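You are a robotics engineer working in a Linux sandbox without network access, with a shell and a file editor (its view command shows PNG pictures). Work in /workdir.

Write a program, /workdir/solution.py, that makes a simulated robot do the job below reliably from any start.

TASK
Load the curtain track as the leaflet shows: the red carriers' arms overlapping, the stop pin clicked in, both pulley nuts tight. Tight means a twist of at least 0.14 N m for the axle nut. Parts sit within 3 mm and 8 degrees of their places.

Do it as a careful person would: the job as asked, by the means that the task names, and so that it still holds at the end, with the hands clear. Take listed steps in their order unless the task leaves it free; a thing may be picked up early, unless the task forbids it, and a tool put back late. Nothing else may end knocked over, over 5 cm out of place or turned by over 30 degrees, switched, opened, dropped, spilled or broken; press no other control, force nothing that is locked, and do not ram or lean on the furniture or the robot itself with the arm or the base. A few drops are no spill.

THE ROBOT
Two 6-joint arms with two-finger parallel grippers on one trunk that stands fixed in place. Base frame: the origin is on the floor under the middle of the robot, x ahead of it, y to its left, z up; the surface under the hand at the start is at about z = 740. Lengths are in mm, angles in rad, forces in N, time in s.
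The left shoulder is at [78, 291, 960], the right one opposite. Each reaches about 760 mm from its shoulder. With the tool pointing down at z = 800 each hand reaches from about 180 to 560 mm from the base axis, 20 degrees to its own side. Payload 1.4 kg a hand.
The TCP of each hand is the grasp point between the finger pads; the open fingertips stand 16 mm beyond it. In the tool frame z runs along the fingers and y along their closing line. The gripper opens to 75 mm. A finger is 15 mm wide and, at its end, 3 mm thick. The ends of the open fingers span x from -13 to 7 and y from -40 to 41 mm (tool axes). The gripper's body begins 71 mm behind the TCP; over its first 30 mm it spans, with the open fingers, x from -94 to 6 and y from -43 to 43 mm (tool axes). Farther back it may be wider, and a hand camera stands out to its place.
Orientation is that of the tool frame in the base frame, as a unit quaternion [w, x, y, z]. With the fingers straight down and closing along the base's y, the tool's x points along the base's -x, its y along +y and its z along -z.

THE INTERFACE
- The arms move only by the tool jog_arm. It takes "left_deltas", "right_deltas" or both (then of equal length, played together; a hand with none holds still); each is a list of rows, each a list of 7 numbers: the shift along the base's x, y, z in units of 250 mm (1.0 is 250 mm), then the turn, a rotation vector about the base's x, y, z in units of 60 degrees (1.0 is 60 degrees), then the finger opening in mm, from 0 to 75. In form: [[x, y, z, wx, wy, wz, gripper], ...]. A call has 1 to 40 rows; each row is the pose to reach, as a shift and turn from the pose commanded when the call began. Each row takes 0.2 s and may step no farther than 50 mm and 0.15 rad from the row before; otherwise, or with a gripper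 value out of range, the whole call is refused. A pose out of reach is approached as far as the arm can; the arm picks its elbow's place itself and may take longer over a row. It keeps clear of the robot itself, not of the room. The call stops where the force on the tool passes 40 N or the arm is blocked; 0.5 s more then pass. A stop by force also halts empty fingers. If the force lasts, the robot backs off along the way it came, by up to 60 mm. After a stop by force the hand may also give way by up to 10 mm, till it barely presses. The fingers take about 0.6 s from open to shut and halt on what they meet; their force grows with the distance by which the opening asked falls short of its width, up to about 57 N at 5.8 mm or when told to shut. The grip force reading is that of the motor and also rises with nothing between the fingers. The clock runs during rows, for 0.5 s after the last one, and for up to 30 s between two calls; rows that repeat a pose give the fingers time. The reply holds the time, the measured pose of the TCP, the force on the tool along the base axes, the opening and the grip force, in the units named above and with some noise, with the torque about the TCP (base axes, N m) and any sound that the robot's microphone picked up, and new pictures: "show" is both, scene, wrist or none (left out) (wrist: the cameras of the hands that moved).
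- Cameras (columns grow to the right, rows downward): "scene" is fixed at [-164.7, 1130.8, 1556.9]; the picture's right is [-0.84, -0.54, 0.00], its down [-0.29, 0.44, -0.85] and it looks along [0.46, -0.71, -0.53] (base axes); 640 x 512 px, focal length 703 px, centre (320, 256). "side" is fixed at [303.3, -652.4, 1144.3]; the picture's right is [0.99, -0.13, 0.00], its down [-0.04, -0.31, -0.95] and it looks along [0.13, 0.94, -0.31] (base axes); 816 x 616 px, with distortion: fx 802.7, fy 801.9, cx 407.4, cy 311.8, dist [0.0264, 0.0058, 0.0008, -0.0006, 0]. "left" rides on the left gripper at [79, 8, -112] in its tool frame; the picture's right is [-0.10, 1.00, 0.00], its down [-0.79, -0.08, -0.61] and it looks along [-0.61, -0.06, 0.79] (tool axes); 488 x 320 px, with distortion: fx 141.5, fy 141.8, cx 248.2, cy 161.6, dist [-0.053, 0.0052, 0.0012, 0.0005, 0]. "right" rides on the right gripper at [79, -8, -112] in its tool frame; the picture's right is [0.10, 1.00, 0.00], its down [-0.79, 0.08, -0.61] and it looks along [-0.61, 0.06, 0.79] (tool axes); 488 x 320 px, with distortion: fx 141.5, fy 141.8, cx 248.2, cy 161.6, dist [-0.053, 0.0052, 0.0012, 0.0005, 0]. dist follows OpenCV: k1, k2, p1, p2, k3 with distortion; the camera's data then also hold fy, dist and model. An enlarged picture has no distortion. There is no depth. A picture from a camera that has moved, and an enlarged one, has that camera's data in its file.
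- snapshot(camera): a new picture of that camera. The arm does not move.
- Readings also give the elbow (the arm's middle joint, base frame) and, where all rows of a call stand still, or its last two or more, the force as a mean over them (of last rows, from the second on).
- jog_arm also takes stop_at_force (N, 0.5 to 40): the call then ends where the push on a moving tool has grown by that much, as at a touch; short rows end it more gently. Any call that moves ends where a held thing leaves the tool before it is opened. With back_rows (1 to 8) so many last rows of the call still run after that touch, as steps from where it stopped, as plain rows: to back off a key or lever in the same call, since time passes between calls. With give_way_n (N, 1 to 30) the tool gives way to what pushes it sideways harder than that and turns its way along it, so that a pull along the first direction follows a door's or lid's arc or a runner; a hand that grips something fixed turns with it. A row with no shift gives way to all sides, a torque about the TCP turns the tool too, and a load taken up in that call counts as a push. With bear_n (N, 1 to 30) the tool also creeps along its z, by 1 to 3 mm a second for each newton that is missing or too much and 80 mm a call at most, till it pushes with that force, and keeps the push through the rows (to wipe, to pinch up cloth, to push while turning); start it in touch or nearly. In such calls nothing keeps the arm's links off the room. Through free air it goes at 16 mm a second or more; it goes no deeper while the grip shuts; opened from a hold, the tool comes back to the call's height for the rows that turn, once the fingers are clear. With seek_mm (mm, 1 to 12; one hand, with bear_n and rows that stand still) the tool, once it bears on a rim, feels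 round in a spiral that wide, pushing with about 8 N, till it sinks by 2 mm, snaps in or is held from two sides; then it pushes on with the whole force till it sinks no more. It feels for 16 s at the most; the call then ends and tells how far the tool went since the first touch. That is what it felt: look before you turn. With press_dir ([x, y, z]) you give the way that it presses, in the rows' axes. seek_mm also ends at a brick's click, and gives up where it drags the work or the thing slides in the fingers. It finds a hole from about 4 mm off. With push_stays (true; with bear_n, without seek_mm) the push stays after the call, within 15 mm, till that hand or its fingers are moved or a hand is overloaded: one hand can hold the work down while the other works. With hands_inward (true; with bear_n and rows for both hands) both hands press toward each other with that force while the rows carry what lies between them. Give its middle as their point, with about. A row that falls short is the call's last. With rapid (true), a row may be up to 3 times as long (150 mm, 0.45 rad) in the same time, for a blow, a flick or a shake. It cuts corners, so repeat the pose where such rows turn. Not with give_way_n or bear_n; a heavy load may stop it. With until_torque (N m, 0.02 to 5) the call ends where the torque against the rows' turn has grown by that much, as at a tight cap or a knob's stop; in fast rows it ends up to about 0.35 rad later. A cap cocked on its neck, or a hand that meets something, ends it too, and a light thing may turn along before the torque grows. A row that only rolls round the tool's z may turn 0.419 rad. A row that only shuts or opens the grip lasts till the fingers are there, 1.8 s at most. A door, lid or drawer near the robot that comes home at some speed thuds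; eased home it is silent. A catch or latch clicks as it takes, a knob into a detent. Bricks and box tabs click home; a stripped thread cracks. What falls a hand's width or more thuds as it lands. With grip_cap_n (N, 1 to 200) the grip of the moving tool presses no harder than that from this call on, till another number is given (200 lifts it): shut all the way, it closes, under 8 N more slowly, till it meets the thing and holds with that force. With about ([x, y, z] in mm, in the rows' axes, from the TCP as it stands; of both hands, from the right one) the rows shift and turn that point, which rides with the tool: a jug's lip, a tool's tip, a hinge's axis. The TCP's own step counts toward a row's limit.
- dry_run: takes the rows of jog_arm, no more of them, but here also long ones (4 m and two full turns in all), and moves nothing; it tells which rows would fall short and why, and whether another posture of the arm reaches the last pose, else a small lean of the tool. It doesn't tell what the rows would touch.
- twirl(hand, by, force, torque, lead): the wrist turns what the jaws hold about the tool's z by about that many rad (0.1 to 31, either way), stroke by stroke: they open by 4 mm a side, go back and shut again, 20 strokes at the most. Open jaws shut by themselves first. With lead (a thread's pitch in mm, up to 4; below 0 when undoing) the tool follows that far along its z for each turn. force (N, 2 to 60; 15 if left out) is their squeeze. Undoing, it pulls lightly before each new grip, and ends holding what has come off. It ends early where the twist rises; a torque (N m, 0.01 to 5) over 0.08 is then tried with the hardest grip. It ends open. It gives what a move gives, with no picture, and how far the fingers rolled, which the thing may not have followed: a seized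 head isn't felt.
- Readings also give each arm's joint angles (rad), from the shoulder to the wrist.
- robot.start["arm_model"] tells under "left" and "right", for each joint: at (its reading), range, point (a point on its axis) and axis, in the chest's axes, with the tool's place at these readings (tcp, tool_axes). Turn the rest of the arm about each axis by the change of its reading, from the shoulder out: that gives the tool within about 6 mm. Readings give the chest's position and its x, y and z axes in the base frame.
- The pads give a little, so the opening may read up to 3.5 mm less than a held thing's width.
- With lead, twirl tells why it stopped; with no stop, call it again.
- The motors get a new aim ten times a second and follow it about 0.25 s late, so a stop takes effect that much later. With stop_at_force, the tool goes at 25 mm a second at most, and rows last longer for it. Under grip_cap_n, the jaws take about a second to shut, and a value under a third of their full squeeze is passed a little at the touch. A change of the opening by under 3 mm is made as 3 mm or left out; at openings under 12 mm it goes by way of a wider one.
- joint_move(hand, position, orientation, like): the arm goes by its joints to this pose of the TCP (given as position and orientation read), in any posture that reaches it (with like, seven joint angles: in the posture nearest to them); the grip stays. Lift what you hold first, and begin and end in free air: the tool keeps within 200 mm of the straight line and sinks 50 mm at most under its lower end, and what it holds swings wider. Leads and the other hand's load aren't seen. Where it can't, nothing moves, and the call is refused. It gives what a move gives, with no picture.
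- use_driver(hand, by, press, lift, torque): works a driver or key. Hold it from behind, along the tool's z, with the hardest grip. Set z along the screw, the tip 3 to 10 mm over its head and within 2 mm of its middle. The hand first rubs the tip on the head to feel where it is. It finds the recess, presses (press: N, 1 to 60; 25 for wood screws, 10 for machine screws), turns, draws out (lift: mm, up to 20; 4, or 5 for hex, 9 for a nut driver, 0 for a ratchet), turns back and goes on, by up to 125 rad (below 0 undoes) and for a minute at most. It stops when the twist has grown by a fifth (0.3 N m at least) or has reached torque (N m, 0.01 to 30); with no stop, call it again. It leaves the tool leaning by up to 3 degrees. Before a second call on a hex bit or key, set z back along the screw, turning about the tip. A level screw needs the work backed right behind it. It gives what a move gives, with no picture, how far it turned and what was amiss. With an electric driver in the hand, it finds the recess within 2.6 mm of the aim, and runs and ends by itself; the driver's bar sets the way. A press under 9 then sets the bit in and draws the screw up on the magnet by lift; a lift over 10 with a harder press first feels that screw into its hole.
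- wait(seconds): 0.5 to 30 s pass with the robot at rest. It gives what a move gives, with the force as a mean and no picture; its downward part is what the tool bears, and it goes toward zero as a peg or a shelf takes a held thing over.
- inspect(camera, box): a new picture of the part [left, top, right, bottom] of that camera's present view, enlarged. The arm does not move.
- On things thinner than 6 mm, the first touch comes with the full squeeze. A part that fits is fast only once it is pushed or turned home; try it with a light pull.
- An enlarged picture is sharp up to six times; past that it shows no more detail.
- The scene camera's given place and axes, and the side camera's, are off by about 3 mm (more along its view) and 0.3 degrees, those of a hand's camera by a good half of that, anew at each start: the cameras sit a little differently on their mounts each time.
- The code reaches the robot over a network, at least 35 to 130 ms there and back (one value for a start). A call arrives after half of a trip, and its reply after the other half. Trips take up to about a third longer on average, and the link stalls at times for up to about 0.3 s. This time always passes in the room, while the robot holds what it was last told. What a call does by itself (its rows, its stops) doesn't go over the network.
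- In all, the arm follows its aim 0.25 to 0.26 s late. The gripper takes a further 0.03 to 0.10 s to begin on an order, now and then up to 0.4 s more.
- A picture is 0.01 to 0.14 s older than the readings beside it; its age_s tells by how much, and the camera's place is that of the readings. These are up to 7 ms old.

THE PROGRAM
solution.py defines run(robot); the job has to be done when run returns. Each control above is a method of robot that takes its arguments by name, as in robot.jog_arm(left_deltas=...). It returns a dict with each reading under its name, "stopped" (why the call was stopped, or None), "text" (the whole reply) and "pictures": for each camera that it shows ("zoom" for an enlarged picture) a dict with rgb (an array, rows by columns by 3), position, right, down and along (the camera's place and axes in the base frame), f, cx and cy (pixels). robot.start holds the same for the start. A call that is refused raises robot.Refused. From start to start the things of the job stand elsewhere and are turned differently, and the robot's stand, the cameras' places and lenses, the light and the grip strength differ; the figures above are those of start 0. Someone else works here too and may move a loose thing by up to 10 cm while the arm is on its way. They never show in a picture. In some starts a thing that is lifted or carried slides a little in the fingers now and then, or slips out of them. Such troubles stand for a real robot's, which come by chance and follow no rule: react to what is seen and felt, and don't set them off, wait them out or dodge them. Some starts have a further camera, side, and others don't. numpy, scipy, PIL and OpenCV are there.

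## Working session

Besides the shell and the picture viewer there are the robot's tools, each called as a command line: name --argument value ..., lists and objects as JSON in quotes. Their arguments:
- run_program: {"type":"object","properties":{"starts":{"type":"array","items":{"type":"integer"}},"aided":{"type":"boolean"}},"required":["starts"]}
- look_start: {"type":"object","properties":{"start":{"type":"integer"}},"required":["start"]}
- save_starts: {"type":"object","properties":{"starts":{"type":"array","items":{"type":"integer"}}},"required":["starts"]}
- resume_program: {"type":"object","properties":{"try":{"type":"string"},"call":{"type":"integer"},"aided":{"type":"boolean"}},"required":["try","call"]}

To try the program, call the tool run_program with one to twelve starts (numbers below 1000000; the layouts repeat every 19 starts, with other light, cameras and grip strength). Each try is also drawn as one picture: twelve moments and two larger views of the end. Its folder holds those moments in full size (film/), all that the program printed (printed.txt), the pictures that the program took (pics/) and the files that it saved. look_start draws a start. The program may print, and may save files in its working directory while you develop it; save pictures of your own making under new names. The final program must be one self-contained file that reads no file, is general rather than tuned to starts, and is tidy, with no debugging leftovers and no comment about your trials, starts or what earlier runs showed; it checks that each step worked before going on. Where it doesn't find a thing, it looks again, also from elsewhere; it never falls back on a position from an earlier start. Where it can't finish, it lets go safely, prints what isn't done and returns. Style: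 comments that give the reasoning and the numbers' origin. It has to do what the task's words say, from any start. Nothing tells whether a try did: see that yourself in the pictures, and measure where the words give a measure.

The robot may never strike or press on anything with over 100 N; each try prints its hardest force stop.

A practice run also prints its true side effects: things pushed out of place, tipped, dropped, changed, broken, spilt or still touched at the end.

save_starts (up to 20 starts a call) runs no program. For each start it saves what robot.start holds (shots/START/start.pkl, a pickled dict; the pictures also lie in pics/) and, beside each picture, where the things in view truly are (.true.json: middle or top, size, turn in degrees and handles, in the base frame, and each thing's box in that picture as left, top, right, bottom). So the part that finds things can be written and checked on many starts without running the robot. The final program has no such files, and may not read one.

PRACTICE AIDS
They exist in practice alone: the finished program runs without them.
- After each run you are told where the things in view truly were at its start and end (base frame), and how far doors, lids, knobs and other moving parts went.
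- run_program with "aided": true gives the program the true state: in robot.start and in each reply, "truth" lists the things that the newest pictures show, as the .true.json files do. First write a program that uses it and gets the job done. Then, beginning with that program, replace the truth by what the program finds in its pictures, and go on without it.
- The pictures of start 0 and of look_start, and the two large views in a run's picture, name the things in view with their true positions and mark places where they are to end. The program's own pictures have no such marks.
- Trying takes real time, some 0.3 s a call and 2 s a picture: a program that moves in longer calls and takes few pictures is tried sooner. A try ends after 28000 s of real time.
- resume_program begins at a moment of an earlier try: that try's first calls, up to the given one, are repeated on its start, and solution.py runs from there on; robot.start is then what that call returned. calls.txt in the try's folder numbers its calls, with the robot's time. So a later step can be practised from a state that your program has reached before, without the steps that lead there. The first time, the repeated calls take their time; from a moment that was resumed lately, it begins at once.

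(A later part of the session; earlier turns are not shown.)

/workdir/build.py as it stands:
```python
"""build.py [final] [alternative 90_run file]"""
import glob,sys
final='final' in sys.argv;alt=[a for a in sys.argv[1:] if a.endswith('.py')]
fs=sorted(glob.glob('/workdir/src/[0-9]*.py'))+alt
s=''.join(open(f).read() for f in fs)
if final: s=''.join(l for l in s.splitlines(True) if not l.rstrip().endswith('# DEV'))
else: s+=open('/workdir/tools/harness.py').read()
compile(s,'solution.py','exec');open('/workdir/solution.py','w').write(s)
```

```bash
cd /workdir && cat src/40_arm.py src/50_bench.py
```

```text
# ---------------------------------------------------------------------------------------------
# An arm: its kinematics, where its hand truly is, and how to move it in spite of friction
# ---------------------------------------------------------------------------------------------

class Failure(Exception):
    """A step did not work."""


def tool(heading, lean):
    """The hand with its fingers closing level and their tips leaning out towards the heading."""
    return pose(turn=(0, 0, heading)) @ pose(turn=(0, np.pi - lean, 0))


class Chain:
    """The six joints as the arm's model tells them."""

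    def __init__(self, model, chest):
        limits = np.array(model["range"], float)
        self.real = limits[:, 1] > limits[:, 0]  # one of the seven readings belongs to no joint
        self.low, self.high = limits[self.real].T
        self.low[2] = 0.24  # here the elbow is straight
        self.rest = np.array(model["at"], float)[self.real]
        self.points = np.array(model["point"], float)[self.real] + chest
        self.axes = unit(np.array(model["axis"], float)[self.real])
        self.tool = pose(np.add(model["tcp"], chest), turn_of(np.array(model["tool_axes"], float).T))

    def frames(self, q):
        """The tool's pose, and a point and the direction of each joint's axis."""
        T, points, axes = np.eye(4), [], []
        for point, axis, angle in zip(self.points, self.axes, q - self.rest):
            points.append(apply(T, point))
            axes.append(T[:3, :3] @ axis)
            step = pose(turn=axis * angle)
            step[:3, 3] = point - step[:3, :3] @ point
            T = T @ step
        return T @ self.tool, np.array(points), np.array(axes)

    def pose(self, q):
        return self.frames(q)[0]

    def jacobian(self, q, point=(0, 0, 0)):
        T, points, axes = self.frames(q)
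        return np.r_[np.cross(axes, apply(T, point) - points).T, axes.T]

    def solve(self, target, q):
        """The joint angles near q that give the target, and whether they do."""
        lever = np.array([1, 1, 1, 200, 200, 200])  # mm that a radian counts for
        for _ in range(40):
            T = self.pose(q)
            miss = lever * np.r_[target[:3, 3] - T[:3, 3], turn_of(target @ inv(T))]
            if np.linalg.norm(miss) < 0.01:
                return q, True
            J = lever[:, None] * self.jacobian(q)
            step = np.linalg.solve(J.T @ J + 20 * np.eye(6), J.T @ miss)
            ahead = np.clip(q + step * min(1, 0.4 / abs(step).max()), self.low, self.high)
            if abs(ahead - q).max() < 1e-6:
                break
            q = ahead
        return q, False

    def weight_torques(self, q):
        """Roughly what each joint bears (N m): 1 kg at the elbow, 1.3 at the wrist, 0.8 in the hand."""
        T, points, axes = self.frames(q)
        masses = ((2, 1.0, points[2]), (4, 1.3, points[4]), (5, 0.8, points[5] + 55 * T[:3, 2]))
        return sum(kg * 9.81e-3 * (np.cross(at - points, (0, 0, -1)) * axes).sum(1) * (np.arange(6) <= last)
                   for last, kg, at in masses)


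class Calibration:
    """A Kalman filter for what parts the true hand from the readings; the hand camera feeds it."""

    # Six numbers a row, with their spread (mm, rad) before anything has been seen.
    SPREAD = np.array([[8, 8, 3, 0.004, 0.004, 0.02],               # the arm's base against the table
                       [0.03, 0.03, 0.03, 0.04, 0.04, 0.06],        # each joint's zero
                       [1e-4, 0.002, 0.003, 0.008, 0.008, 0.008],   # its sag for a N m
                       [0.003, 1e-4, 1e-4, 0.002, 0.002, 0.002],    # its play
                       [1, 1, 1, 0.003, 0.003, 0.003],              # the hand on the wrist
                       [0.0025, 0.002, 0.002, 0.003, 0.004, 0.004]])  # the rest, which changes with posture
    PIVOT = pose((550, 200, TABLE_Z))

    def __init__(self, chain):
        self.chain = chain
        self.state = np.zeros(36)
        self.covariance = np.diag(self.SPREAD.ravel() ** 2)

    @property
    def first_play(self):
        return max(-self.state[18], 0)

    def joint_errors(self, q, drag, state):
        _, zero, sag, play, _, rest = state.reshape(6, 6)
        torques = self.chain.weight_torques(q)
        # Weight presses a link to one end of its play; the first link bears none and trails its motor.
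        ends = np.r_[drag, np.tanh(20 * torques[1:])]
        return zero + sag * torques + play * ends + rest

    def ends(self, state):
        return self.PIVOT @ from_six(state[:6]) @ inv(self.PIVOT), from_six(state[24:30])

    def hand(self, q, drag, state=None):
        state = self.state if state is None else state
        base, wrist = self.ends(state)
        return base @ self.chain.pose(q + self.joint_errors(q, drag, state)) @ wrist

    def joints(self, hand, seed):
        base, wrist = self.ends(self.state)
        true, reached = self.chain.solve(inv(base) @ hand @ inv(wrist), seed)
        q = true
        for _ in range(2):
            q = true - self.joint_errors(q, 0, self.state)
        return q, reached

    def slopes(self, q, drag, T):
        """How a thing at T seems shifted and turned, in its own axes, for an error in each number."""
        seen_from = inv(T) @ self.hand(q, drag)
        nudges = 0.01 * self.SPREAD.ravel()
        return np.array([to_six(seen_from @ inv(self.hand(q, drag, self.state + nudge)) @ T)
                         for nudge in np.diag(nudges)]).T / nudges

    def learn(self, q, drag, T, doubt, fit):
        """Takes in that a thing believed at T (with this covariance) was seen as in the fit."""
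        in_hand = inv(self.hand(q, drag)) @ fit.T
        before = self.state
        for _ in range(3):  # the first errors are too large for one linear step
            G = self.slopes(q, drag, T)
            miss = to_six(inv(T) @ self.hand(q, drag) @ in_hand) + G @ (self.state - before)
            self.state = before + self.covariance @ G.T @ np.linalg.solve(G @ self.covariance @ G.T + doubt, miss)
        information = np.linalg.solve(np.eye(6) + fit.information @ doubt, fit.information)
        self.covariance = np.linalg.inv(np.linalg.inv(self.covariance) + G.T @ information @ G)
        return self.hand(q, drag) @ in_hand

    def forget(self, share):
        """After a move, the part of the error that no model tells is that much less known."""
        keep = np.r_[np.ones(30), np.full(6, np.sqrt(1 - share))]
        self.state = self.state * keep
        self.covariance = self.covariance * np.outer(keep, keep)
        self.covariance[30:, 30:] += max(share, 0.15) * np.diag(self.SPREAD[5] ** 2)


class Arm:
    # Measured by small moves and by pressing on the table: how far friction leaves each joint behind
    # its command (rad; turning backward, then forward), the scatter of that, and its stiffness (N m / rad).
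    FRICTION = np.array([[3.6, 18, 11, 8, 6, 8.5], [3.6, 14, 9, 6.5, 6.5, 7.5]]) * 1e-3
    SCATTER = np.array([2.5, 2, 5, 5, 2.3, 2.3]) * 1e-3
    STIFFNESS = np.array([80, 80, 80, 13, 13, 13])
    SPARE = np.array([0.1, 0.1, 0.25, 0.1, 0.1, 0.1])  # kept from the joints' ends, for corrections and pushes
    PLAY = 0.003

    def __init__(self, robot, side):
        self.robot, self.side = robot, side
        self.chain = Chain(robot.start["arm_model"][side], np.array(robot.start["chest position"], float))
        self.calibration = Calibration(self.chain)
        self.q = np.array(robot.start[side + "_joint angles"], float)[self.chain.real]
        self.drag, self.calibrated, self.clicks = 0.0, False, 0
        self.read(robot.start)
        self.lens = View(robot.start["pictures"][side])
        self.mount = inv(self.reading) @ self.lens.T
        self.command, self.asked_opening = self.reading, 75.0

    def read(self, reply):
        w, *xyz = reply[self.side + "_orientation"]
        self.reading = pose(reply[self.side + "_position"], Rotation.from_quat([*xyz, w]).as_rotvec())
        self.force = np.array(reply[self.side + "_contact_force"], float)
        self.torque = np.array(reply[self.side + "_wrist_torque"], float)
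        self.opening = reply[self.side + "_opening"]
        self.clicks += "click" in reply.get("text", "")
        # The pose is read far more finely than the joint angles, so they are worked out from it.
        q = self.chain.solve(self.reading, np.array(reply[self.side + "_joint angles"], float)[self.chain.real])[0]
        self.drag = np.clip(self.drag + (q[0] - self.q[0]) / self.PLAY, -1, 1)
        self.calibration.forget(min(1, 2 * abs(q - self.q).max()))
        self.q = q

    @property
    def hand(self):
        return self.calibration.hand(self.q, self.drag)

    def joints_for(self, hand, seed=None, spare=1.0):
        """The joint angles for a pose of the true hand; None if it is out of easy reach."""
        q, reached = self.calibration.joints(hand, self.q if seed is None else seed)
        room = np.minimum(q - self.chain.low, self.chain.high - q)
        return q if reached and (room > spare * self.SPARE).all() else None

    def nearest(self, hand):
        """A pose in free air, if need be turned about the fingertips till the arm reaches it."""
        outward = hand[:2, 3] - self.chain.points[0, :2]
        easy = pose(hand[:3, 3]) @ tool(np.arctan2(outward[1], outward[0]), 45 * DEG)
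        choices = (between(hand, easy, share) for share in np.linspace(0, 1, 11))
        return next((T for T in choices if self.joints_for(T, spare=0.3) is not None), hand)

    def way(self, A, B):
        """Waypoints from A to B: straight, or as the joints go where a straight way leaves the reach."""
        if all(self.joints_for(between(A, B, share), spare=0.1) is not None for share in np.linspace(0.1, 0.9, 9)):
            return [B]
        ends = [self.calibration.joints(T, self.q)[0] for T in (A, B)]
        return [self.calibration.hand(q, 0) for q in np.linspace(*ends, 7)[1:]]

    def synchronise(self):
        """Rows count from the commanded pose, which no reading tells; a joint move sets it outright."""
        x, y, z, w = Rotation.from_matrix(self.reading[:3, :3]).as_quat()
        self.command = self.reading
        self.read(self.robot.joint_move(hand=self.side, position=self.reading[:3, 3].tolist(),
                                        orientation=[float(v) for v in (w, x, y, z)]))

    def send(self, rows, openings=None, **options):
        """Commands these joint angles and openings, one row every 0.2 s."""
        plan = [(self.command, self.asked_opening)]
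        for q, opening in zip(rows, np.broadcast_to(self.asked_opening if openings is None else openings, len(rows))):
            A, B = plan[-1][0], self.chain.pose(q)
            step = to_six(inv(A) @ B)
            pieces = 1 + int(max(np.linalg.norm(step[:3]) / 49, np.linalg.norm(step[3:]) / 0.145))
            plan += [(between(A, B, (i + 1) / pieces), opening) for i in range(pieces)]
        for first in range(1, len(plan), 40):
            batch = plan[first:first + 40]
            deltas = [np.r_[(T[:3, 3] - self.command[:3, 3]) / 250, turn_of(T @ inv(self.command)) / (60 * DEG),
                            opening].tolist() for T, opening in batch]
            reply = self.robot.jog_arm(**{self.side + "_deltas": deltas}, **options)
            self.read(reply)
            self.command, self.asked_opening = batch[-1]
            if reply["stopped"]:
                self.command = self.reading
                raise Failure(f"the {self.side} arm was stopped: {reply['stopped']}")

    def rows_for(self, hands):
        """Joint angles for these poses in turn; the first motor has to run ahead by its play."""
        rows, q, drag, play = [], self.q, self.drag, self.calibration.first_play
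        link = q[0] - play * drag
        for hand in hands:
            q = self.joints_for(hand, q, spare=0)
            if q is None:
                raise Failure(f"the {self.side} arm cannot follow its path")
            if abs(q[0] - link) > 6e-4:
                drag, link = np.sign(q[0] - link), q[0]
            rows.append(np.r_[link + play * drag, q[1:]])
        return np.array(rows)

    def lead(self, way):
        """How far the commands have to run ahead of joints that turn these ways (-1 to 1)."""
        return way * np.where(way < 0, *self.FRICTION)

    def bearing(self, q, down):
        """What has to be added to the commands for the hand to bear down with this force (N)."""
        return -down * 1e-3 * self.chain.jacobian(q)[2] / self.STIFFNESS

    def move(self, *waypoints, speed=170.0, opening=None, down=0.0):
        """Goes straight from pose to pose, slowing at each, and ends about 2 mm from the last."""
        hands = []
        for A, B in zip([self.hand, *waypoints], waypoints):
            # A turn counts with a lever of 260 mm, which keeps a row at full speed under its 0.15 rad.
            length = max(np.linalg.norm(B[:3, 3] - A[:3, 3]), 260 * np.linalg.norm(turn_of(inv(A) @ B)))
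            strides = np.r_[0.4, np.ones(int(length / (0.2 * speed) + 0.2)), 0.4]
            hands += [between(A, B, share) for share in np.cumsum(strides) / strides.sum() if length > 0.01]
        rows = self.rows_for(hands or waypoints)
        leads = self.lead(np.tanh(np.diff(rows, axis=0, prepend=[self.q]) / 0.002))
        self.send([q + lead + self.bearing(q, down) for q, lead in zip(rows, leads)], opening)
        note("  move", len(rows), self.hand[:3, 3] - waypoints[-1][:3, 3], self.force)  # DEV

    def aim(self, hand, tolerance, point=(0, 0, 9), tries=8):
        """Nudges the hand towards a pose close by, until a point of it is within tolerance (x, y, z).

        A joint that is started sticks again at a chance place, so only those few are started whose
        help is worth their scatter.
        """
        scale = 1 / np.r_[tolerance, np.full(3, 2 * DEG)]
        boost = np.zeros(6)
        for _ in range(tries):
            miss = scale * np.r_[apply(hand, point) - apply(self.hand, point), turn_of(hand @ inv(self.hand))]
            if abs(miss[:3]).max() < 1:
                break
            J = scale[:, None] * self.chain.jacobian(self.q, point)
            choices = [used * np.linalg.lstsq(J * used, miss, rcond=1e-6)[0] for used in grid(*[(0, 1)] * 6)[1:]]
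            step = min(choices, key=lambda s: ((J @ s - miss) ** 2).sum() + ((J * self.SCATTER * (s != 0)) ** 2).sum())
            before, way = self.q, np.sign(step)
            self.send([before + step + self.lead(way) + way * boost])
            boost = np.where((self.q - before) * way < 0.4 * abs(step), boost + 0.002, 0)
        note("  aim", _, apply(self.hand, point) - apply(hand, point), self.force)  # DEV

    def fingers(self, opening, force=None):
        """Opens or shuts the fingers while the arm stays where it is, pushing on nothing."""
        self.send([self.q] * (3 if force else 1), opening, **({"grip_cap_n": force} if force else {}))
        note("  fingers", opening, self.opening)  # DEV

    def picture(self, points=None, margin=8.0):
        """A view from the hand camera: the whole, or enlarged to show the points with a margin (px)."""
        self.lens.T = self.hand @ self.mount
        if points is None:
            view = View(self.robot.snapshot(camera=self.side)["pictures"][self.side])
        else:
            view = enlarged(self.robot, self.side, self.lens, points, margin)
        view.T = self.lens.T
        return view


# ---------------------------------------------------------------------------------------------
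# The bench: what is believed to stand where
# ---------------------------------------------------------------------------------------------

class Kind:
    """A sort of part: how many the kit has, and where, how wide and from which headings it is gripped."""

    def __init__(self, name, shape, count, grip_z, width, headings):
        self.name, self.shape, self.count = name, shape, count
        self.grip_z, self.width, self.headings = grip_z, width, headings

    def grip(self, heading, lean, forward=0.0):
        """The hand's pose in the part's axes. The part is taken 6 mm from the fingers' ends."""
        return upright(0, 0, self.grip_z, heading * DEG) @ pose((forward, 0, 0)) @ tool(0, lean * DEG) @ pose((-1, 0, -9))


ANY_HEADING = range(-180, 180, 15)
PINS = Kind("stop pin", PIN, 1, PIN_LENGTH - 3, 2 * PIN_HEAD_RADIUS, ANY_HEADING)
CARRIERS = Kind("carrier", CARRIER, 2, EYE_Z - 1.5, 2 * EYE_RADIUS, (0, 180))
PULLEYS = Kind("pulley", PULLEY, 2, DISC_HEIGHT - 1.5, 2 * PULLEY_RADIUS, ANY_HEADING)
GLIDERS = Kind("glider", GLIDER, 8, EYE_Z - 1.5, 2 * EYE_RADIUS, (0, 180))
NUTS = Kind("nut", NUT, 2, DISC_HEIGHT - 3.5, 2 * NUT_RADIUS, ANY_HEADING)
RUNNERS = (GLIDERS, CARRIERS)

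# How far a part may be from where it is believed: shifts and turns along the table's axes.
ON_TABLE = (6, 6, 0.2, 0.003, 0.003, 0.2)
IN_CHANNEL = (0.7, 6, 0.2, 0.003, 0.003, 0.03)
ON_AXIS = (0.7, 0.7, 4, 0.02, 0.02, 0.001)


class Part:
    def __init__(self, kind, T):
        self.kind, self.shape, self.T = kind, kind.shape, T
        self.place = None    # once it is in or on the track: how far along it belongs
        self.holder = None   # the arm that holds it
        self.in_hand = None  # its pose in that hand's axes

    @property
    def pose(self):
        return self.holder.hand @ self.in_hand if self.holder else self.T


class Bench:
    FIXED = np.diag(np.array([0.05, 0.05, 0.05, 1e-4, 1e-4, 1e-4]) ** 2)

    def __init__(self, robot):
        self.robot = robot
        self.left, self.right = self.arms = Arm(robot, "left"), Arm(robot, "right")
        self.track = None
        self.parts = []
        self.blocks = []  # the pin's block, once it is found

    def on_track(self, x, y, z, yaw=0.0):
        return self.track @ upright(x, y, z, yaw)

    def place_of(self, part):
        return apply(inv(self.track), part.pose[:3, 3])

    def bodies(self, but=()):
        return [(TRACK, self.track), *self.blocks] + [(p.shape, p.pose) for p in self.parts if p not in but]

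    def hands(self):
        return [(hand_shape(round(arm.opening)), arm.hand) for arm in self.arms]

    def find_track(self):
        """Finds the track, lying across in front of the robot, with a fixed camera."""
        poses = [upright(x, y, TABLE_Z, yaw) for x, y, yaw in grid((500, 600), (-50, 50, 150), steps(12, 2) * DEG)]
        for camera in [c for c in ("scene", "side") if c in self.robot.start["pictures"]] * 2:
            view = View(self.robot.snapshot(camera=camera)["pictures"][camera])
            reach = 70 * view.focal[0] / np.linalg.norm(view.eye - (550, 200, TABLE_Z))
            fits = []
            for T in search(view, TRACK, poses, reach, 1.5, keep=6):
                ray = apply(T, (0, CHANNEL_LENGTH / 2, LIP_Z)) - view.eye
                T = shifted(T, ray * (TABLE_Z - T[2, 3]) / ray[2])
                fits.append(Fit([view], TRACK, T, [20, 20, 0.1, 0.002, 0.002, 0.05], scales=(2, 1.5, 1, 0.7)))
            fit = max(fits, key=lambda f: f.support)
            note("track", camera, fit.T[:2, 3], yaw_of(fit.T), fit.support)  # DEV
            if fit.support > 0.58:
                self.track = upright(*fit.T[:2, 3], TABLE_Z, yaw_of(fit.T))
                return
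        raise Failure("the track is not to be seen")

    def measure_mount(self, arm):
        """The camera sits a little off on the hand; the fingers in its picture tell by how much."""
        shape = hand_shape(round(arm.opening))
        view = arm.picture(apply(arm.hand, grid((-20, 7), (-50, 50), (-28, 14))))
        fit = locate([view], shape, [arm.hand], [1.7, 1.7, 1.7, 0.003, 0.003, 0.003], reach=6)
        note("mount", arm.side, to_six(inv(arm.hand) @ fit.T), fit.support, fit=fit)  # DEV
        if fit.support > 0.6:
            arm.mount = inv(fit.T) @ view.T
        return fit.support > 0.6

    def sight_track(self, arm, views, first=False):
        """Corrects the arm's calibration by where the track shows in these views from its camera."""
        calibration, others = arm.calibration, self.bodies()[1:] + self.hands()
        G = calibration.slopes(arm.q, arm.drag, self.track)
        doubt = G @ calibration.covariance @ G.T + self.FIXED
        guesses, camera = [self.track], views[0].T
        if first:  # the hand may be up to some 8 degrees from its reading
            guesses += [camera @ pose((0, 0, z), (0, pan * DEG, roll * DEG)) @ inv(camera) @ self.track
                        for z, pan, roll in grid(steps(9, 9), steps(3, 3), steps(8, 2))]
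        fit = locate(views, TRACK, guesses, doubt, 60 if first else 7, others, tries=8 if first else 2)
        note("sight", arm.side, to_six(inv(arm.hand) @ self.track @ inv(fit.T) @ arm.hand) * [1, 1, 1, 57, 57, 57], fit.support, fit.count, fit=fit)  # DEV
        if fit.support < 0.5 or fit.count < 80:
            return False
        calibration.learn(arm.q, arm.drag, self.track, self.FIXED, fit)
        for view in views:
            view.T = arm.hand @ arm.mount
        return True

    def close_up(self, arm, part, margin):
        """An enlarged view of a part and so many mm round it, with the calibration brought up to date."""
        low, high = part.shape.low - margin, part.shape.high + margin
        view = arm.picture(apply(part.pose, grid(*zip(low, high))), margin=0)
        self.sight_track(arm, [arm.picture(), view])
        return view

    def sight_part(self, arm, part, doubt, reach):
        """Measures a part from close by; False if it does not stand within reach of where it was."""
        view, calibration = self.close_up(arm, part, reach + 5), arm.calibration
        own = np.kron(np.eye(2), part.T[:3, :3].T) * doubt
        own = own @ own.T
        G = calibration.slopes(arm.q, arm.drag, part.T)
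        fit = locate([view], part.shape, [part.T], G @ calibration.covariance @ G.T + own, reach,
                     self.bodies(but=[part]) + self.hands())
        note("part", to_six(inv(part.T) @ fit.T) * [1, 1, 1, 57, 57, 57], fit.support, fit.count, fit=fit)  # DEV
        if fit.support > 0.45:
            part.T = calibration.learn(arm.q, arm.drag, part.T, own, fit)
        return fit.support > 0.45

    def sight_held(self, part, view, swing):
        """Measures how a part sits in the fingers, where it may have swung by up to so many degrees."""
        hand, pinch = part.holder.hand, pose((0, 0, part.kind.grip_z))
        pinch[:3, :3] = part.in_hand[:3, :3].T
        turns = sorted(grid(steps(swing / 2, 12), steps(swing, 12), [0]) * DEG, key=np.linalg.norm)
        guesses = [part.pose @ pinch @ pose(turn=turn) @ inv(pinch) for turn in turns]
        doubt = (1 + swing / 4) * np.array([1, 1, 1, 0.03, 0.03, 0.03])
        fit = locate([view], part.shape, guesses, doubt, 6 + swing / 8, self.bodies(but=[part]) + self.hands(),
                     tries=2 + swing // 8)
        note("held", to_six(inv(hand @ part.in_hand) @ fit.T) * [1, 1, 1, 57, 57, 57], fit.support, fit.count, fit=fit)  # DEV
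        if fit.support > 0.5:
            part.in_hand = inv(hand) @ fit.T
        return fit.support > 0.5

    def look(self, part):
        """Measures a held part against the track; gives its place in the track's axes."""
        close = self.close_up(part.holder, part, 15)
        if not any(self.sight_held(part, close, swing) for swing in (0, 12, 60)):
            raise Failure(f"the {part.kind.name} does not sit in the fingers as it did")
        note("AT", self.place_of(part), part.pose[:2, 2] * 57, wrap(yaw_of(part.pose), np.pi) * 57)  # DEV
        return self.place_of(part)
```

```bash
cd /workdir && python build.py && cat src/20_shapes.py
```

```text
# ---------------------------------------------------------------------------------------------
# The kit and the hand. Sizes are measured from enlarged pictures. Each thing's origin is under its
# middle; the track's is on the table under its mouth, with y running to the closed end and x
# towards the pulley axles.
# ---------------------------------------------------------------------------------------------

TABLE_Z = 740.0
METAL, BLACK, WOOD, WHITE, RED, BLUE, BRASS, ORANGE, HAND = range(1, 10)

FLOOR_Z, LIP_Z = 40.0, 58.0     # the channel's floor and the top of its lips
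CHANNEL_LENGTH, LEDGE_LENGTH = 360.0, 34.4
PIN_HOLE_Y = 20.8
AXLE_X, AXLE_YS = 52.0, (330.0, 40.0)
SHOULDER_Z, STUD_TOP_Z = 55.5, 67.1
EYE_Z, EYE_RADIUS = 44.0, 10.0  # the eye of a glider or carrier, by whose rim it is held
PULLEY_RADIUS, NUT_RADIUS, DISC_HEIGHT = 24.0, 13.0, 14.0
PIN_SHANK, PIN_LENGTH, PIN_HEAD_RADIUS = 25.0, 38.0, 10.0
PIN_IN_BLOCK_Z = 4.0            # height of the pin's tip while it stands in its wooden block


def track_shape():
    half, end = 16.8, CHANNEL_LENGTH
    solids = [box((-half, half), (-LEDGE_LENGTH, end + 4), (37, FLOOR_Z), METAL),
              box((-half, half), (end, end + 4), (FLOOR_Z, LIP_Z), BLACK)]
    for side in (-1, 1):
        solids += [box((side * 14, side * half), (0, end), (FLOOR_Z, 55), METAL),
                   box((side * 4.2, side * half), (0, end), (55, LIP_Z), METAL)]
    for y in AXLE_YS:
        solids += [box((half, 74.8), (y - 19.9, y + 19.9), (37, FLOOR_Z), BLACK),
                   turned([(6, FLOOR_Z), (6, SHOULDER_Z - 1), (5, SHOULDER_Z)], METAL, AXLE_X, y),
                   turned([(3.9, SHOULDER_Z), (3.9, STUD_TOP_Z - 0.8), (3.1, STUD_TOP_Z)], METAL, AXLE_X, y)]
    for y in (99.6, 269.7):
        solids.append(box((-44.1, 44.1), (y - 18.4, y + 18.4), (0, 37), WOOD))
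    return Shape(solids, [(circle(4, FLOOR_Z, 0, PIN_HOLE_Y), (0, 0, 1))])


def runner_shape(length, paint, with_arm):
    """A glider or a carrier: a foot with tapered ends, a stem and an eye. The arm points to -y."""
    def section(half, height, y):
        return [(-half, y, 0), (half, y, 0), (half, y, height), (-half, y, height)]

    def eye(radius, x):
        return circle(radius, x, 0, EYE_Z, corners=28)[:, [2, 0, 1]]

    end = length / 2
    solids = [Solid([section(11, 12, -end), section(13, 13.5, 3 - end),
                     section(13, 13.5, end - 3), section(11, 12, end)], paint),
              Solid([bevelled(3, 7, 1.5, 2, z) for z in (13.5, 38)], paint),
              Solid([eye(EYE_RADIUS, x) for x in (-3, 3)], paint, curved=True)]
    if with_arm:
        solids += [box((7.1, 9.4), (-45.9, 5.9), (23.6, 35.4), paint),
                   box((2, 7.1), (-5, 5), (23.6, 35.4), paint, crisp=False)]
    return Shape(solids, [(eye(4.45, 3 * side), (side, 0, 0)) for side in (-1, 1)])


@lru_cache(maxsize=None)
def hand_shape(opening, bulky=False):
    """The gripper in tool axes as it looks, or, if bulky, with all of it that may bump into things."""
    # Sections of a finger: z, x from and to, and its two faces counted outward from the opening.
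    sections = [(13.0, -4, 3.9, -0.3, 2.3), (11.8, -6.5, 6.4, -0.3, 2.5), (-12.3, -28, 6.3, 0.5, 6.8),
                (-28.1, -42.1, 6.3, 1.6, 13.1), (-56, -72, 6.3, 2, 25)]
    if bulky:  # the pads reach some 2 mm farther than the fingers seem to
        sections[:2] = [(15.0, -6, 6, 0, 3), (14.0, -7.5, 7, 0, 3.1)]
    solids = [box((-94, 6), (-50, 50), (-101, -56), HAND, crisp=False),
              Solid([circle(34, z, x=-44, corners=10) for z in (-190, -101)], HAND, crisp=False)]
    for side in (-1, 1):
        rings = [rectangle(x0, x1, side * (opening / 2 + inner), side * (opening / 2 + outer), z)
                 for z, x0, x1, inner, outer in sections]
        solids += [Solid(rings[:3], HAND), Solid(rings[2:4], HAND), Solid(rings[3:], HAND, crisp=False)]
    if bulky:  # the camera, a cube behind its lens, and its stalk
        square = ((68, -120), (90, -104), (106, -125), (84, -141))
        solids += [Solid([[(x, y, z) for x, z in square] for y in (-22, 22)], HAND),
                   box((-12, 80), (-20, 20), (-145, -120), HAND)]
    return Shape(solids)


TRACK = track_shape()
GLIDER_LENGTH, CARRIER_LENGTH = 30.0, 44.0
GLIDER = runner_shape(GLIDER_LENGTH, WHITE, with_arm=False)
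CARRIER = runner_shape(CARRIER_LENGTH, RED, with_arm=True)
PULLEY = Shape([turned([(PULLEY_RADIUS, 0), (PULLEY_RADIUS, 2), (15, 7)], BLUE),
                turned([(15, 7), (PULLEY_RADIUS, 12), (PULLEY_RADIUS, DISC_HEIGHT)], BLUE),
                turned([(18.5, 2), (18.5, 12)], BLUE, crisp=False)], [(circle(6.5, DISC_HEIGHT), (0, 0, 1))])
NUT = Shape([turned([(8, 0), (8, 4)], BRASS, crisp=False),
             turned([(NUT_RADIUS, 4), (NUT_RADIUS, DISC_HEIGHT)], BRASS)], [(circle(4.3, DISC_HEIGHT), (0, 0, 1))])
PIN = Shape([turned([(2, 0), (3.1, 2), (3.1, PIN_SHANK)], METAL),
             turned([(PIN_HEAD_RADIUS, PIN_SHANK), (PIN_HEAD_RADIUS, PIN_LENGTH - 0.8),
                     (PIN_HEAD_RADIUS - 0.8, PIN_LENGTH)], ORANGE)])
PIN_BLOCK = Shape([box((-20, 20), (-20, 20), (0, 18.5), WOOD)])
```

run_program --starts '[45,46,47]'

```text
start 45: the program ran to its end; ended at 781 s after 752 calls; force stops 0; side effects: none; picture: runs/020_start45/film.png
truly, at the start (base frame, mm): curtain glider middle [414.0, 141.0, 767.0], turned -109.0 degrees; curtain glider middle [367.0, 59.0, 767.0], turned -86.0 degrees; curtain glider middle [528.0, 19.0, 767.0], turned -118.0 degrees; curtain glider middle [466.0, -156.0, 767.0], turned -72.0 degrees; master carrier middle [533.0, 238.0, 767.0], turned -122.0 degrees; master carrier middle [430.0, 247.0, 767.0], turned 92.0 degrees; curtain glider middle [508.0, 158.0, 767.0], turned -67.0 degrees; curtain glider middle [419.0, 74.0, 767.0], turned -91.0 degrees; curtain glider middle [491.0, 74.0, 767.0], turned -66.0 degrees; curtain glider middle [564.0, -60.0, 767.0], turned -60.0 degrees; cord pulley middle [510.0, 388.0, 747.0], turned -82.0 degrees; cord pulley middle [497.0, 530.0, 747.0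], turned -73.0 degrees; stop pin middle [602.0, -130.0, 763.0], turned -90.0 degrees; axle nut middle [424.0, 370.0, 747.0], turned -152.0 degrees; axle nut middle [400.0, 424.0, 747.0], turned 171.0 degrees
truly, at the end (base frame, mm): curtain glider middle [576.0, 358.0, 808.0], turned -90.0 degrees; curtain glider middle [578.0, 177.0, 808.0], turned -90.0 degrees; curtain glider middle [577.0, 147.0, 808.0], turned -91.0 degrees; curtain glider middle [577.0, 86.0, 808.0], turned -90.0 degrees; master carrier middle [577.0, 247.0, 808.0], turned -89.0 degrees; master carrier middle [578.0, 226.0, 808.0], turned 90.0 degrees; curtain glider middle [577.0, 389.0, 808.0], turned -92.0 degrees; curtain glider middle [576.0, 327.0, 808.0], turned -89.0 degrees; curtain glider middle [578.0, 296.0, 808.0], turned -89.0 degrees; curtain glider middle [577.0, 117.0, 808.0], turned -91.0 degrees; cord pulley middle [510.0, 388.0, 747.0], turned -82.0 degrees; cord pulley middle [497.0, 530.0, 747.0], turned -73.0 degrees; stop pin middle [509.0, 15.0, 759.0], turned 51.0 degrees; axle nut middle [424.0, 370.0, 747.0], turned -152.0 degrees; axle nut middle [400.0, 424.0, 747.0], turned 171.0 degrees
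insert pin: the fingers missed the stop pin
insert pin: the pin did not find its hole
insert pin: the right arm cannot follow its path
insert pin: a stop pin is no longer where it was

start 46: the program ran to its end; ended at 793 s after 813 calls; force stops 0; side effects: none; picture: runs/020_start46/film.png
truly, at the start (base frame, mm): curtain glider middle [524.0, 66.0, 767.0], turned -92.0 degrees; curtain glider middle [384.0, 116.0, 767.0], turned -73.0 degrees; curtain glider middle [390.0, 39.0, 767.0], turned -66.0 degrees; curtain glider middle [417.0, -121.0, 767.0], turned -91.0 degrees; master carrier middle [519.0, 278.0, 767.0], turned -89.0 degrees; master carrier middle [471.0, 317.0, 767.0], turned 92.0 degrees; curtain glider middle [461.0, 191.0, 767.0], turned -115.0 degrees; curtain glider middle [602.0, 14.0, 767.0], turned -111.0 degrees; curtain glider middle [548.0, -71.0, 767.0], turned -122.0 degrees; curtain glider middle [481.0, -120.0, 767.0], turned -78.0 degrees; cord pulley middle [574.0, 472.0, 747.0], turned -77.0 degrees; cord pulley middle [473.0, 441.0, 747.0], turned -103.0 degrees; stop pin middle [602.0, -130.0, 763.0], turned -90.0 degrees; axle nut middle [404.0, 412.0, 747.0], turned 155.0 degrees; axle nut middle [379.0, 362.0, 747.0], turned -163.0 degrees
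truly, at the end (base frame, mm): curtain glider middle [577.0, 328.0, 808.0], turned -91.0 degrees; curtain glider middle [576.0, 359.0, 808.0], turned -90.0 degrees; curtain glider middle [577.0, 297.0, 808.0], turned -90.0 degrees; curtain glider middle [577.0, 85.0, 808.0], turned -90.0 degrees; master carrier middle [578.0, 247.0, 808.0], turned -90.0 degrees; master carrier middle [578.0, 226.0, 808.0], turned 88.0 degrees; curtain glider middle [577.0, 389.0, 808.0], turned -90.0 degrees; curtain glider middle [577.0, 177.0, 808.0], turned -92.0 degrees; curtain glider middle [577.0, 147.0, 808.0], turned -92.0 degrees; curtain glider middle [576.0, 117.0, 808.0], turned -92.0 degrees; cord pulley middle [574.0, 472.0, 747.0], turned -77.0 degrees; cord pulley middle [473.0, 441.0, 747.0], turned -103.0 degrees; stop pin middle [577.0, 66.0, 800.0], turned -47.0 degrees; axle nut middle [404.0, 412.0, 747.0], turned 155.0 degrees; axle nut middle [379.0, 362.0, 747.0], turned -163.0 degrees
insert pin: the pin did not find its hole
insert pin: the right arm was stopped: stopped in row 5 (right hand): the held thing left the tool; the commanded pose is now the measured one
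insert pin: no stop pin is to be seen
insert pin: no stop pin is to be seen

start 47: the program ran to its end; ended at 808 s after 811 calls; force stops 0; side effects: none; picture: runs/020_start47/film.png
truly, at the start (base frame, mm): curtain glider middle [474.0, 198.0, 767.0], turned -73.0 degrees; curtain glider middle [523.0, 113.0, 767.0], turned -125.0 degrees; curtain glider middle [371.0, 110.0, 767.0], turned -63.0 degrees; curtain glider middle [486.0, -136.0, 767.0], turned -109.0 degrees; master carrier middle [398.0, 269.0, 767.0], turned -110.0 degrees; master carrier middle [605.0, 215.0, 767.0], turned 83.0 degrees; curtain glider middle [436.0, 135.0, 767.0], turned -91.0 degrees; curtain glider middle [420.0, 194.0, 767.0], turned -102.0 degrees; curtain glider middle [409.0, 13.0, 767.0], turned -81.0 degrees; curtain glider middle [528.0, 26.0, 767.0], turned -100.0 degrees; cord pulley middle [536.0, 425.0, 747.0], turned -83.0 degrees; cord pulley middle [513.0, 506.0, 747.0], turned -96.0 degrees; stop pin middle [602.0, -130.0, 763.0], turned -90.0 degrees; axle nut middle [429.0, 344.0, 747.0], turned -176.0 degrees; axle nut middle [383.0, 451.0, 747.0], turned -173.0 degrees
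truly, at the end (base frame, mm): curtain glider middle [577.0, 389.0, 808.0], turned -94.0 degrees; curtain glider middle [576.0, 296.0, 808.0], turned -89.0 degrees; curtain glider middle [577.0, 178.0, 808.0], turned -90.0 degrees; curtain glider middle [576.0, 88.0, 808.0], turned -90.0 degrees; master carrier middle [577.0, 247.0, 808.0], turned -90.0 degrees; master carrier middle [577.0, 227.0, 808.0], turned 90.0 degrees; curtain glider middle [577.0, 328.0, 808.0], turned -90.0 degrees; curtain glider middle [576.0, 358.0, 808.0], turned -90.0 degrees; curtain glider middle [577.0, 118.0, 808.0], turned -90.0 degrees; curtain glider middle [576.0, 148.0, 808.0], turned -90.0 degrees; cord pulley middle [536.0, 425.0, 747.0], turned -83.0 degrees; cord pulley middle [513.0, 506.0, 747.0], turned -96.0 degrees; stop pin middle [497.0, 59.0, 759.0], turned -16.0 degrees; axle nut middle [429.0, 344.0, 747.0], turned -176.0 degrees; axle nut middle [383.0, 451.0, 747.0], turned -173.0 degrees
runner 6 (carrier): the fingers missed the carrier
insert pin: the fingers missed the stop pin
insert pin: the pin did not find its hole
insert pin: the pin did not find its hole
insert pin: the pin did not find its hole
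```

```bash
cd /workdir && grep -n "STEP" runs/020_start46/dev.txt | tr '\n' ' '; awk '/STEP insert pin/{f=1} f' runs/020_start46/dev.txt | grep -v sight | cut -c1-150 | head -120
```

```text
44:26 46s STEP runner 1 (glider)  175:153 181s STEP runner 2 (glider)  245:208 234s STEP runner 3 (glider)  312:261 285s STEP runner 4 (glider)  381:315 335s STEP runner 5 (carrier)  453:378 392s STEP runner 6 (carrier)  541:471 467s STEP runner 7 (glider)  601:519 513s STEP runner 8 (glider)  658:563 554s STEP runner 9 (glider)  722:622 605s STEP runner 10 (glider)  788:677 650s STEP check runners  829:707 675s STEP insert pin  707 675s STEP insert pin 
707 675s TAKE right stop pin [604.3 -126.7 744.0] -6.37 5.88 16.00 6.00 
708 680s   move 14 [-1.9 -0.3 1.0] [0.6 -0.3 -1.3] 
709 684s   move 16 [-0.3 -1.9 0.4] [-0.3 -1.1 0.2] 
711 684s part [0.1 -0.5 -1.0 0.1 0.2 -3.7] 0.91 45 #348
712 686s   move 3 [1.0 -0.2 0.5] [0.4 0.1 0.3] 
713 687s   move 5 [0.3 -1.0 0.5] [-0.4 -0.8 0.5] 
715 687s part [0.1 -0.0 -0.4 0.0 0.0 -2.6] 0.93 72 #350
715 687s   aim 0 [0.5 -0.5 1.1] [-0.4 -0.8 0.5] 
716 690s   fingers 0 21.00 
717 691s   move 6 [-0.4 -0.1 -1.3] [-0.6 -0.7 -0.7] 
719 691s held [-0.4 0.3 0.5 0.8 -0.3 -0.0] 0.80 76 #352
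719 691s AT [22.1 -178.4 71.8] [-0.0 -0.5] -12.70 
720 693s   move 3 [0.1 -0.7 0.1] [-0.6 0.1 -0.4] 
721 696s   move 10 [2.3 -2.1 1.8] [-0.8 -0.1 0.5] 
723 696s held [-0.2 0.0 0.1 0.3 0.0 0.0] 0.89 77 #354
723 696s AT [4.6 11.5 76.0] [0.2 0.1] 36.73 
724 698s   move 4 [0.0 -2.2 0.7] [-0.1 0.2 -0.5] 
726 700s   aim 2 [-0.6 -0.2 2.5] [2.0 1.1 -0.3] 
728 700s held [-0.3 -0.2 0.1 -0.1 -0.4 0.0] 0.85 75 #356
728 700s AT [-0.3 17.1 64.5] [-0.2 -0.7] 37.65 
729 702s   move 6 [-0.7 -2.5 -2.3] [-1.2 -0.6 0.3] 
731 702s held [0.1 0.1 -0.1 0.1 0.3 -0.0] 0.73 67 #358
731 702s AT [-0.5 15.8 43.3] [0.9 0.2] 37.32 
733 702s held [0.1 -0.0 -0.0 -0.2 -0.1 -0.0] 0.74 67 #360
733 702s AT [-0.4 15.9 43.2] [0.7 0.2] 37.31 
734 705s   move 2 [0.1 -1.4 -1.5] [1.3 0.7 -0.4] 
736 707s   aim 2 [-0.6 -0.9 -1.8] [1.7 0.8 -0.4] 
738 707s held [-0.1 0.1 0.0 0.2 0.0 -0.0] 0.72 65 #362
738 707s AT [-0.6 19.3 40.4] [-0.0 -0.0] 37.98 
739 709s   move 3 [1.0 -0.7 2.5] [0.6 -1.5 5.6] 
741 709s held [0.0 0.0 -0.1 -0.4 0.8 -0.0] 0.67 64 #364
741 709s AT [1.1 20.5 39.3] [0.3 0.5] 37.01 
743 709s held [-0.1 0.0 -0.0 -0.0 0.2 -0.0] 0.69 65 #366
743 709s AT [1.0 20.4 39.3] [0.5 0.6] 37.01 
744 712s   move 2 [0.9 0.2 -1.4] [2.2 1.0 -1.2] 
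744 712s   aim 0 [0.9 0.3 -1.4] [2.2 1.0 -1.2] 
746 712s held [-0.6 0.3 -0.1 1.4 -0.7 -0.0] 0.66 64 #368
746 712s AT [0.0 21.0 39.4] [0.4 -1.5] 37.16 
747 714s   move 3 [-0.1 -1.7 1.6] [-2.3 -1.6 3.8] 
749 714s held [-0.0 -0.1 0.0 -0.0 -0.1 0.0] 0.68 60 #370
749 714s AT [0.3 21.3 39.1] [0.1 -0.6] 37.34 
751 714s held [-0.1 0.0 0.0 0.1 0.1 -0.0] 0.70 63 #372
751 714s AT [0.1 21.2 39.1] [0.2 -0.6] 37.35 
752 716s   move 2 [0.7 1.2 -0.9] [0.5 1.6 -1.1] 
753 717s   aim 1 [0.9 0.8 -2.0] [-1.3 0.8 -2.9] 
755 717s held [0.0 -0.1 -0.0 -0.2 -0.0 -0.0] 0.67 61 #374
755 717s AT [0.1 20.9 39.3] [0.3 -0.4] 36.75 
756 719s   move 3 [0.5 0.9 2.7] [-0.7 -1.5 7.2] 
758 719s held [-0.0 0.0 0.0 -0.2 0.5 -0.0] 0.66 62 #376
758 719s AT [0.3 21.7 39.1] [0.4 -0.1] 37.01 
760 719s held [0.1 -0.1 -0.0 -0.1 0.1 -0.0] 0.66 63 #378
760 719s AT [0.4 21.6 39.1] [0.3 0.1] 36.99 
761 722s   move 2 [0.9 0.8 -0.7] [3.9 2.4 -0.4] 
761 722s   aim 0 [0.9 0.9 -0.7] [3.9 2.4 -0.4] 
763 722s held [-0.0 -0.1 -0.0 -0.1 -0.1 -0.0] 0.65 63 #380
763 722s AT [0.2 21.1 39.4] [0.0 0.1] 37.13 
764 724s   move 3 [0.1 -0.2 1.1] [-0.4 0.8 3.4] 
766 724s held [-0.0 0.0 0.0 -0.1 0.2 -0.0] 0.65 63 #382
766 724s AT [0.5 21.9 39.0] [0.1 -0.1] 37.25 
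767 726s   move 3 [1.0 3.6 -3.2] [2.8 2.9 -2.6] 
767 726s FAILURE the pin did not find its hole 
768 728s   fingers 0 18.80 
770 728s held [-0.0 -0.1 0.0 -0.1 0.0 -0.0] 0.63 63 #384
770 728s AT [0.3 21.5 39.2] [-0.2 -0.1] 37.37 
771 731s TEXT stopped in row 5 (right hand): the held thing left the tool; the commanded pose is now the measured one 
771 731s FAILURE the right arm was stopped: stopped in row 5 (right hand): the held thing left the tool; the commanded pose is now the measured one 
772 732s   fingers 0 0.00 
773 733s   fingers 8.00 8.00 
774 736s   move 13 [-1.1 0.6 -1.1] [-0.4 0.3 -0.4] 
777 741s   move 18 [1.0 -1.4 -1.6] [0.8 0.3 -0.3] 
780 746s   move 18 [0.5 -0.4 2.0] [-0.2 0.2 -0.2] 
781 748s   move 6 [-2.4 -1.5 -6.3] [-2.3 0.0 -0.9] 
784 751s   move 7 [-1.6 -1.0 -4.9] [-0.9 0.6 -1.0] 
787 756s   move 16 [0.2 -3.2 -5.5] [-3.3 0.9 -0.1] 
790 760s   move 16 [-2.1 -2.2 -8.5] [-0.3 -0.6 -0.3] 
792 760s FAILURE no stop pin is to be seen 
793 764s   move 6 [-1.3 -0.4 -3.9] [0.8 1.1 0.8] 
794 766s   move 11 [0.1 -0.4 0.4] [-1.7 -0.7 -0.6] 
797 771s   move 18 [-0.6 -1.6 -2.2] [-1.2 -0.5 -0.9] 
800 776s   move 18 [-0.8 0.2 2.4] [0.0 0.3 0.2] 
801 778s   move 6 [-2.5 -0.7 -6.0] [-1.9 -1.0 -0.8] 
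804 781s   move 7 [-2.1 -1.7 -6.3] [-2.2 1.2 -0.5] 
807 785s   move 16 [-2.1 -3.6 -6.6] [0.2 0.2 0.1] 
810 790s   move 16 [-1.1 -1.8 -5.3] [0.8 1.1 0.1] 
812 790s FAILURE no stop pin is to be seen 
813 793s   move 6 [-1.7 -2.1 -3.0] [1.2 0.5 0.4] 
813 793s END real 1070 cpu 201 
```

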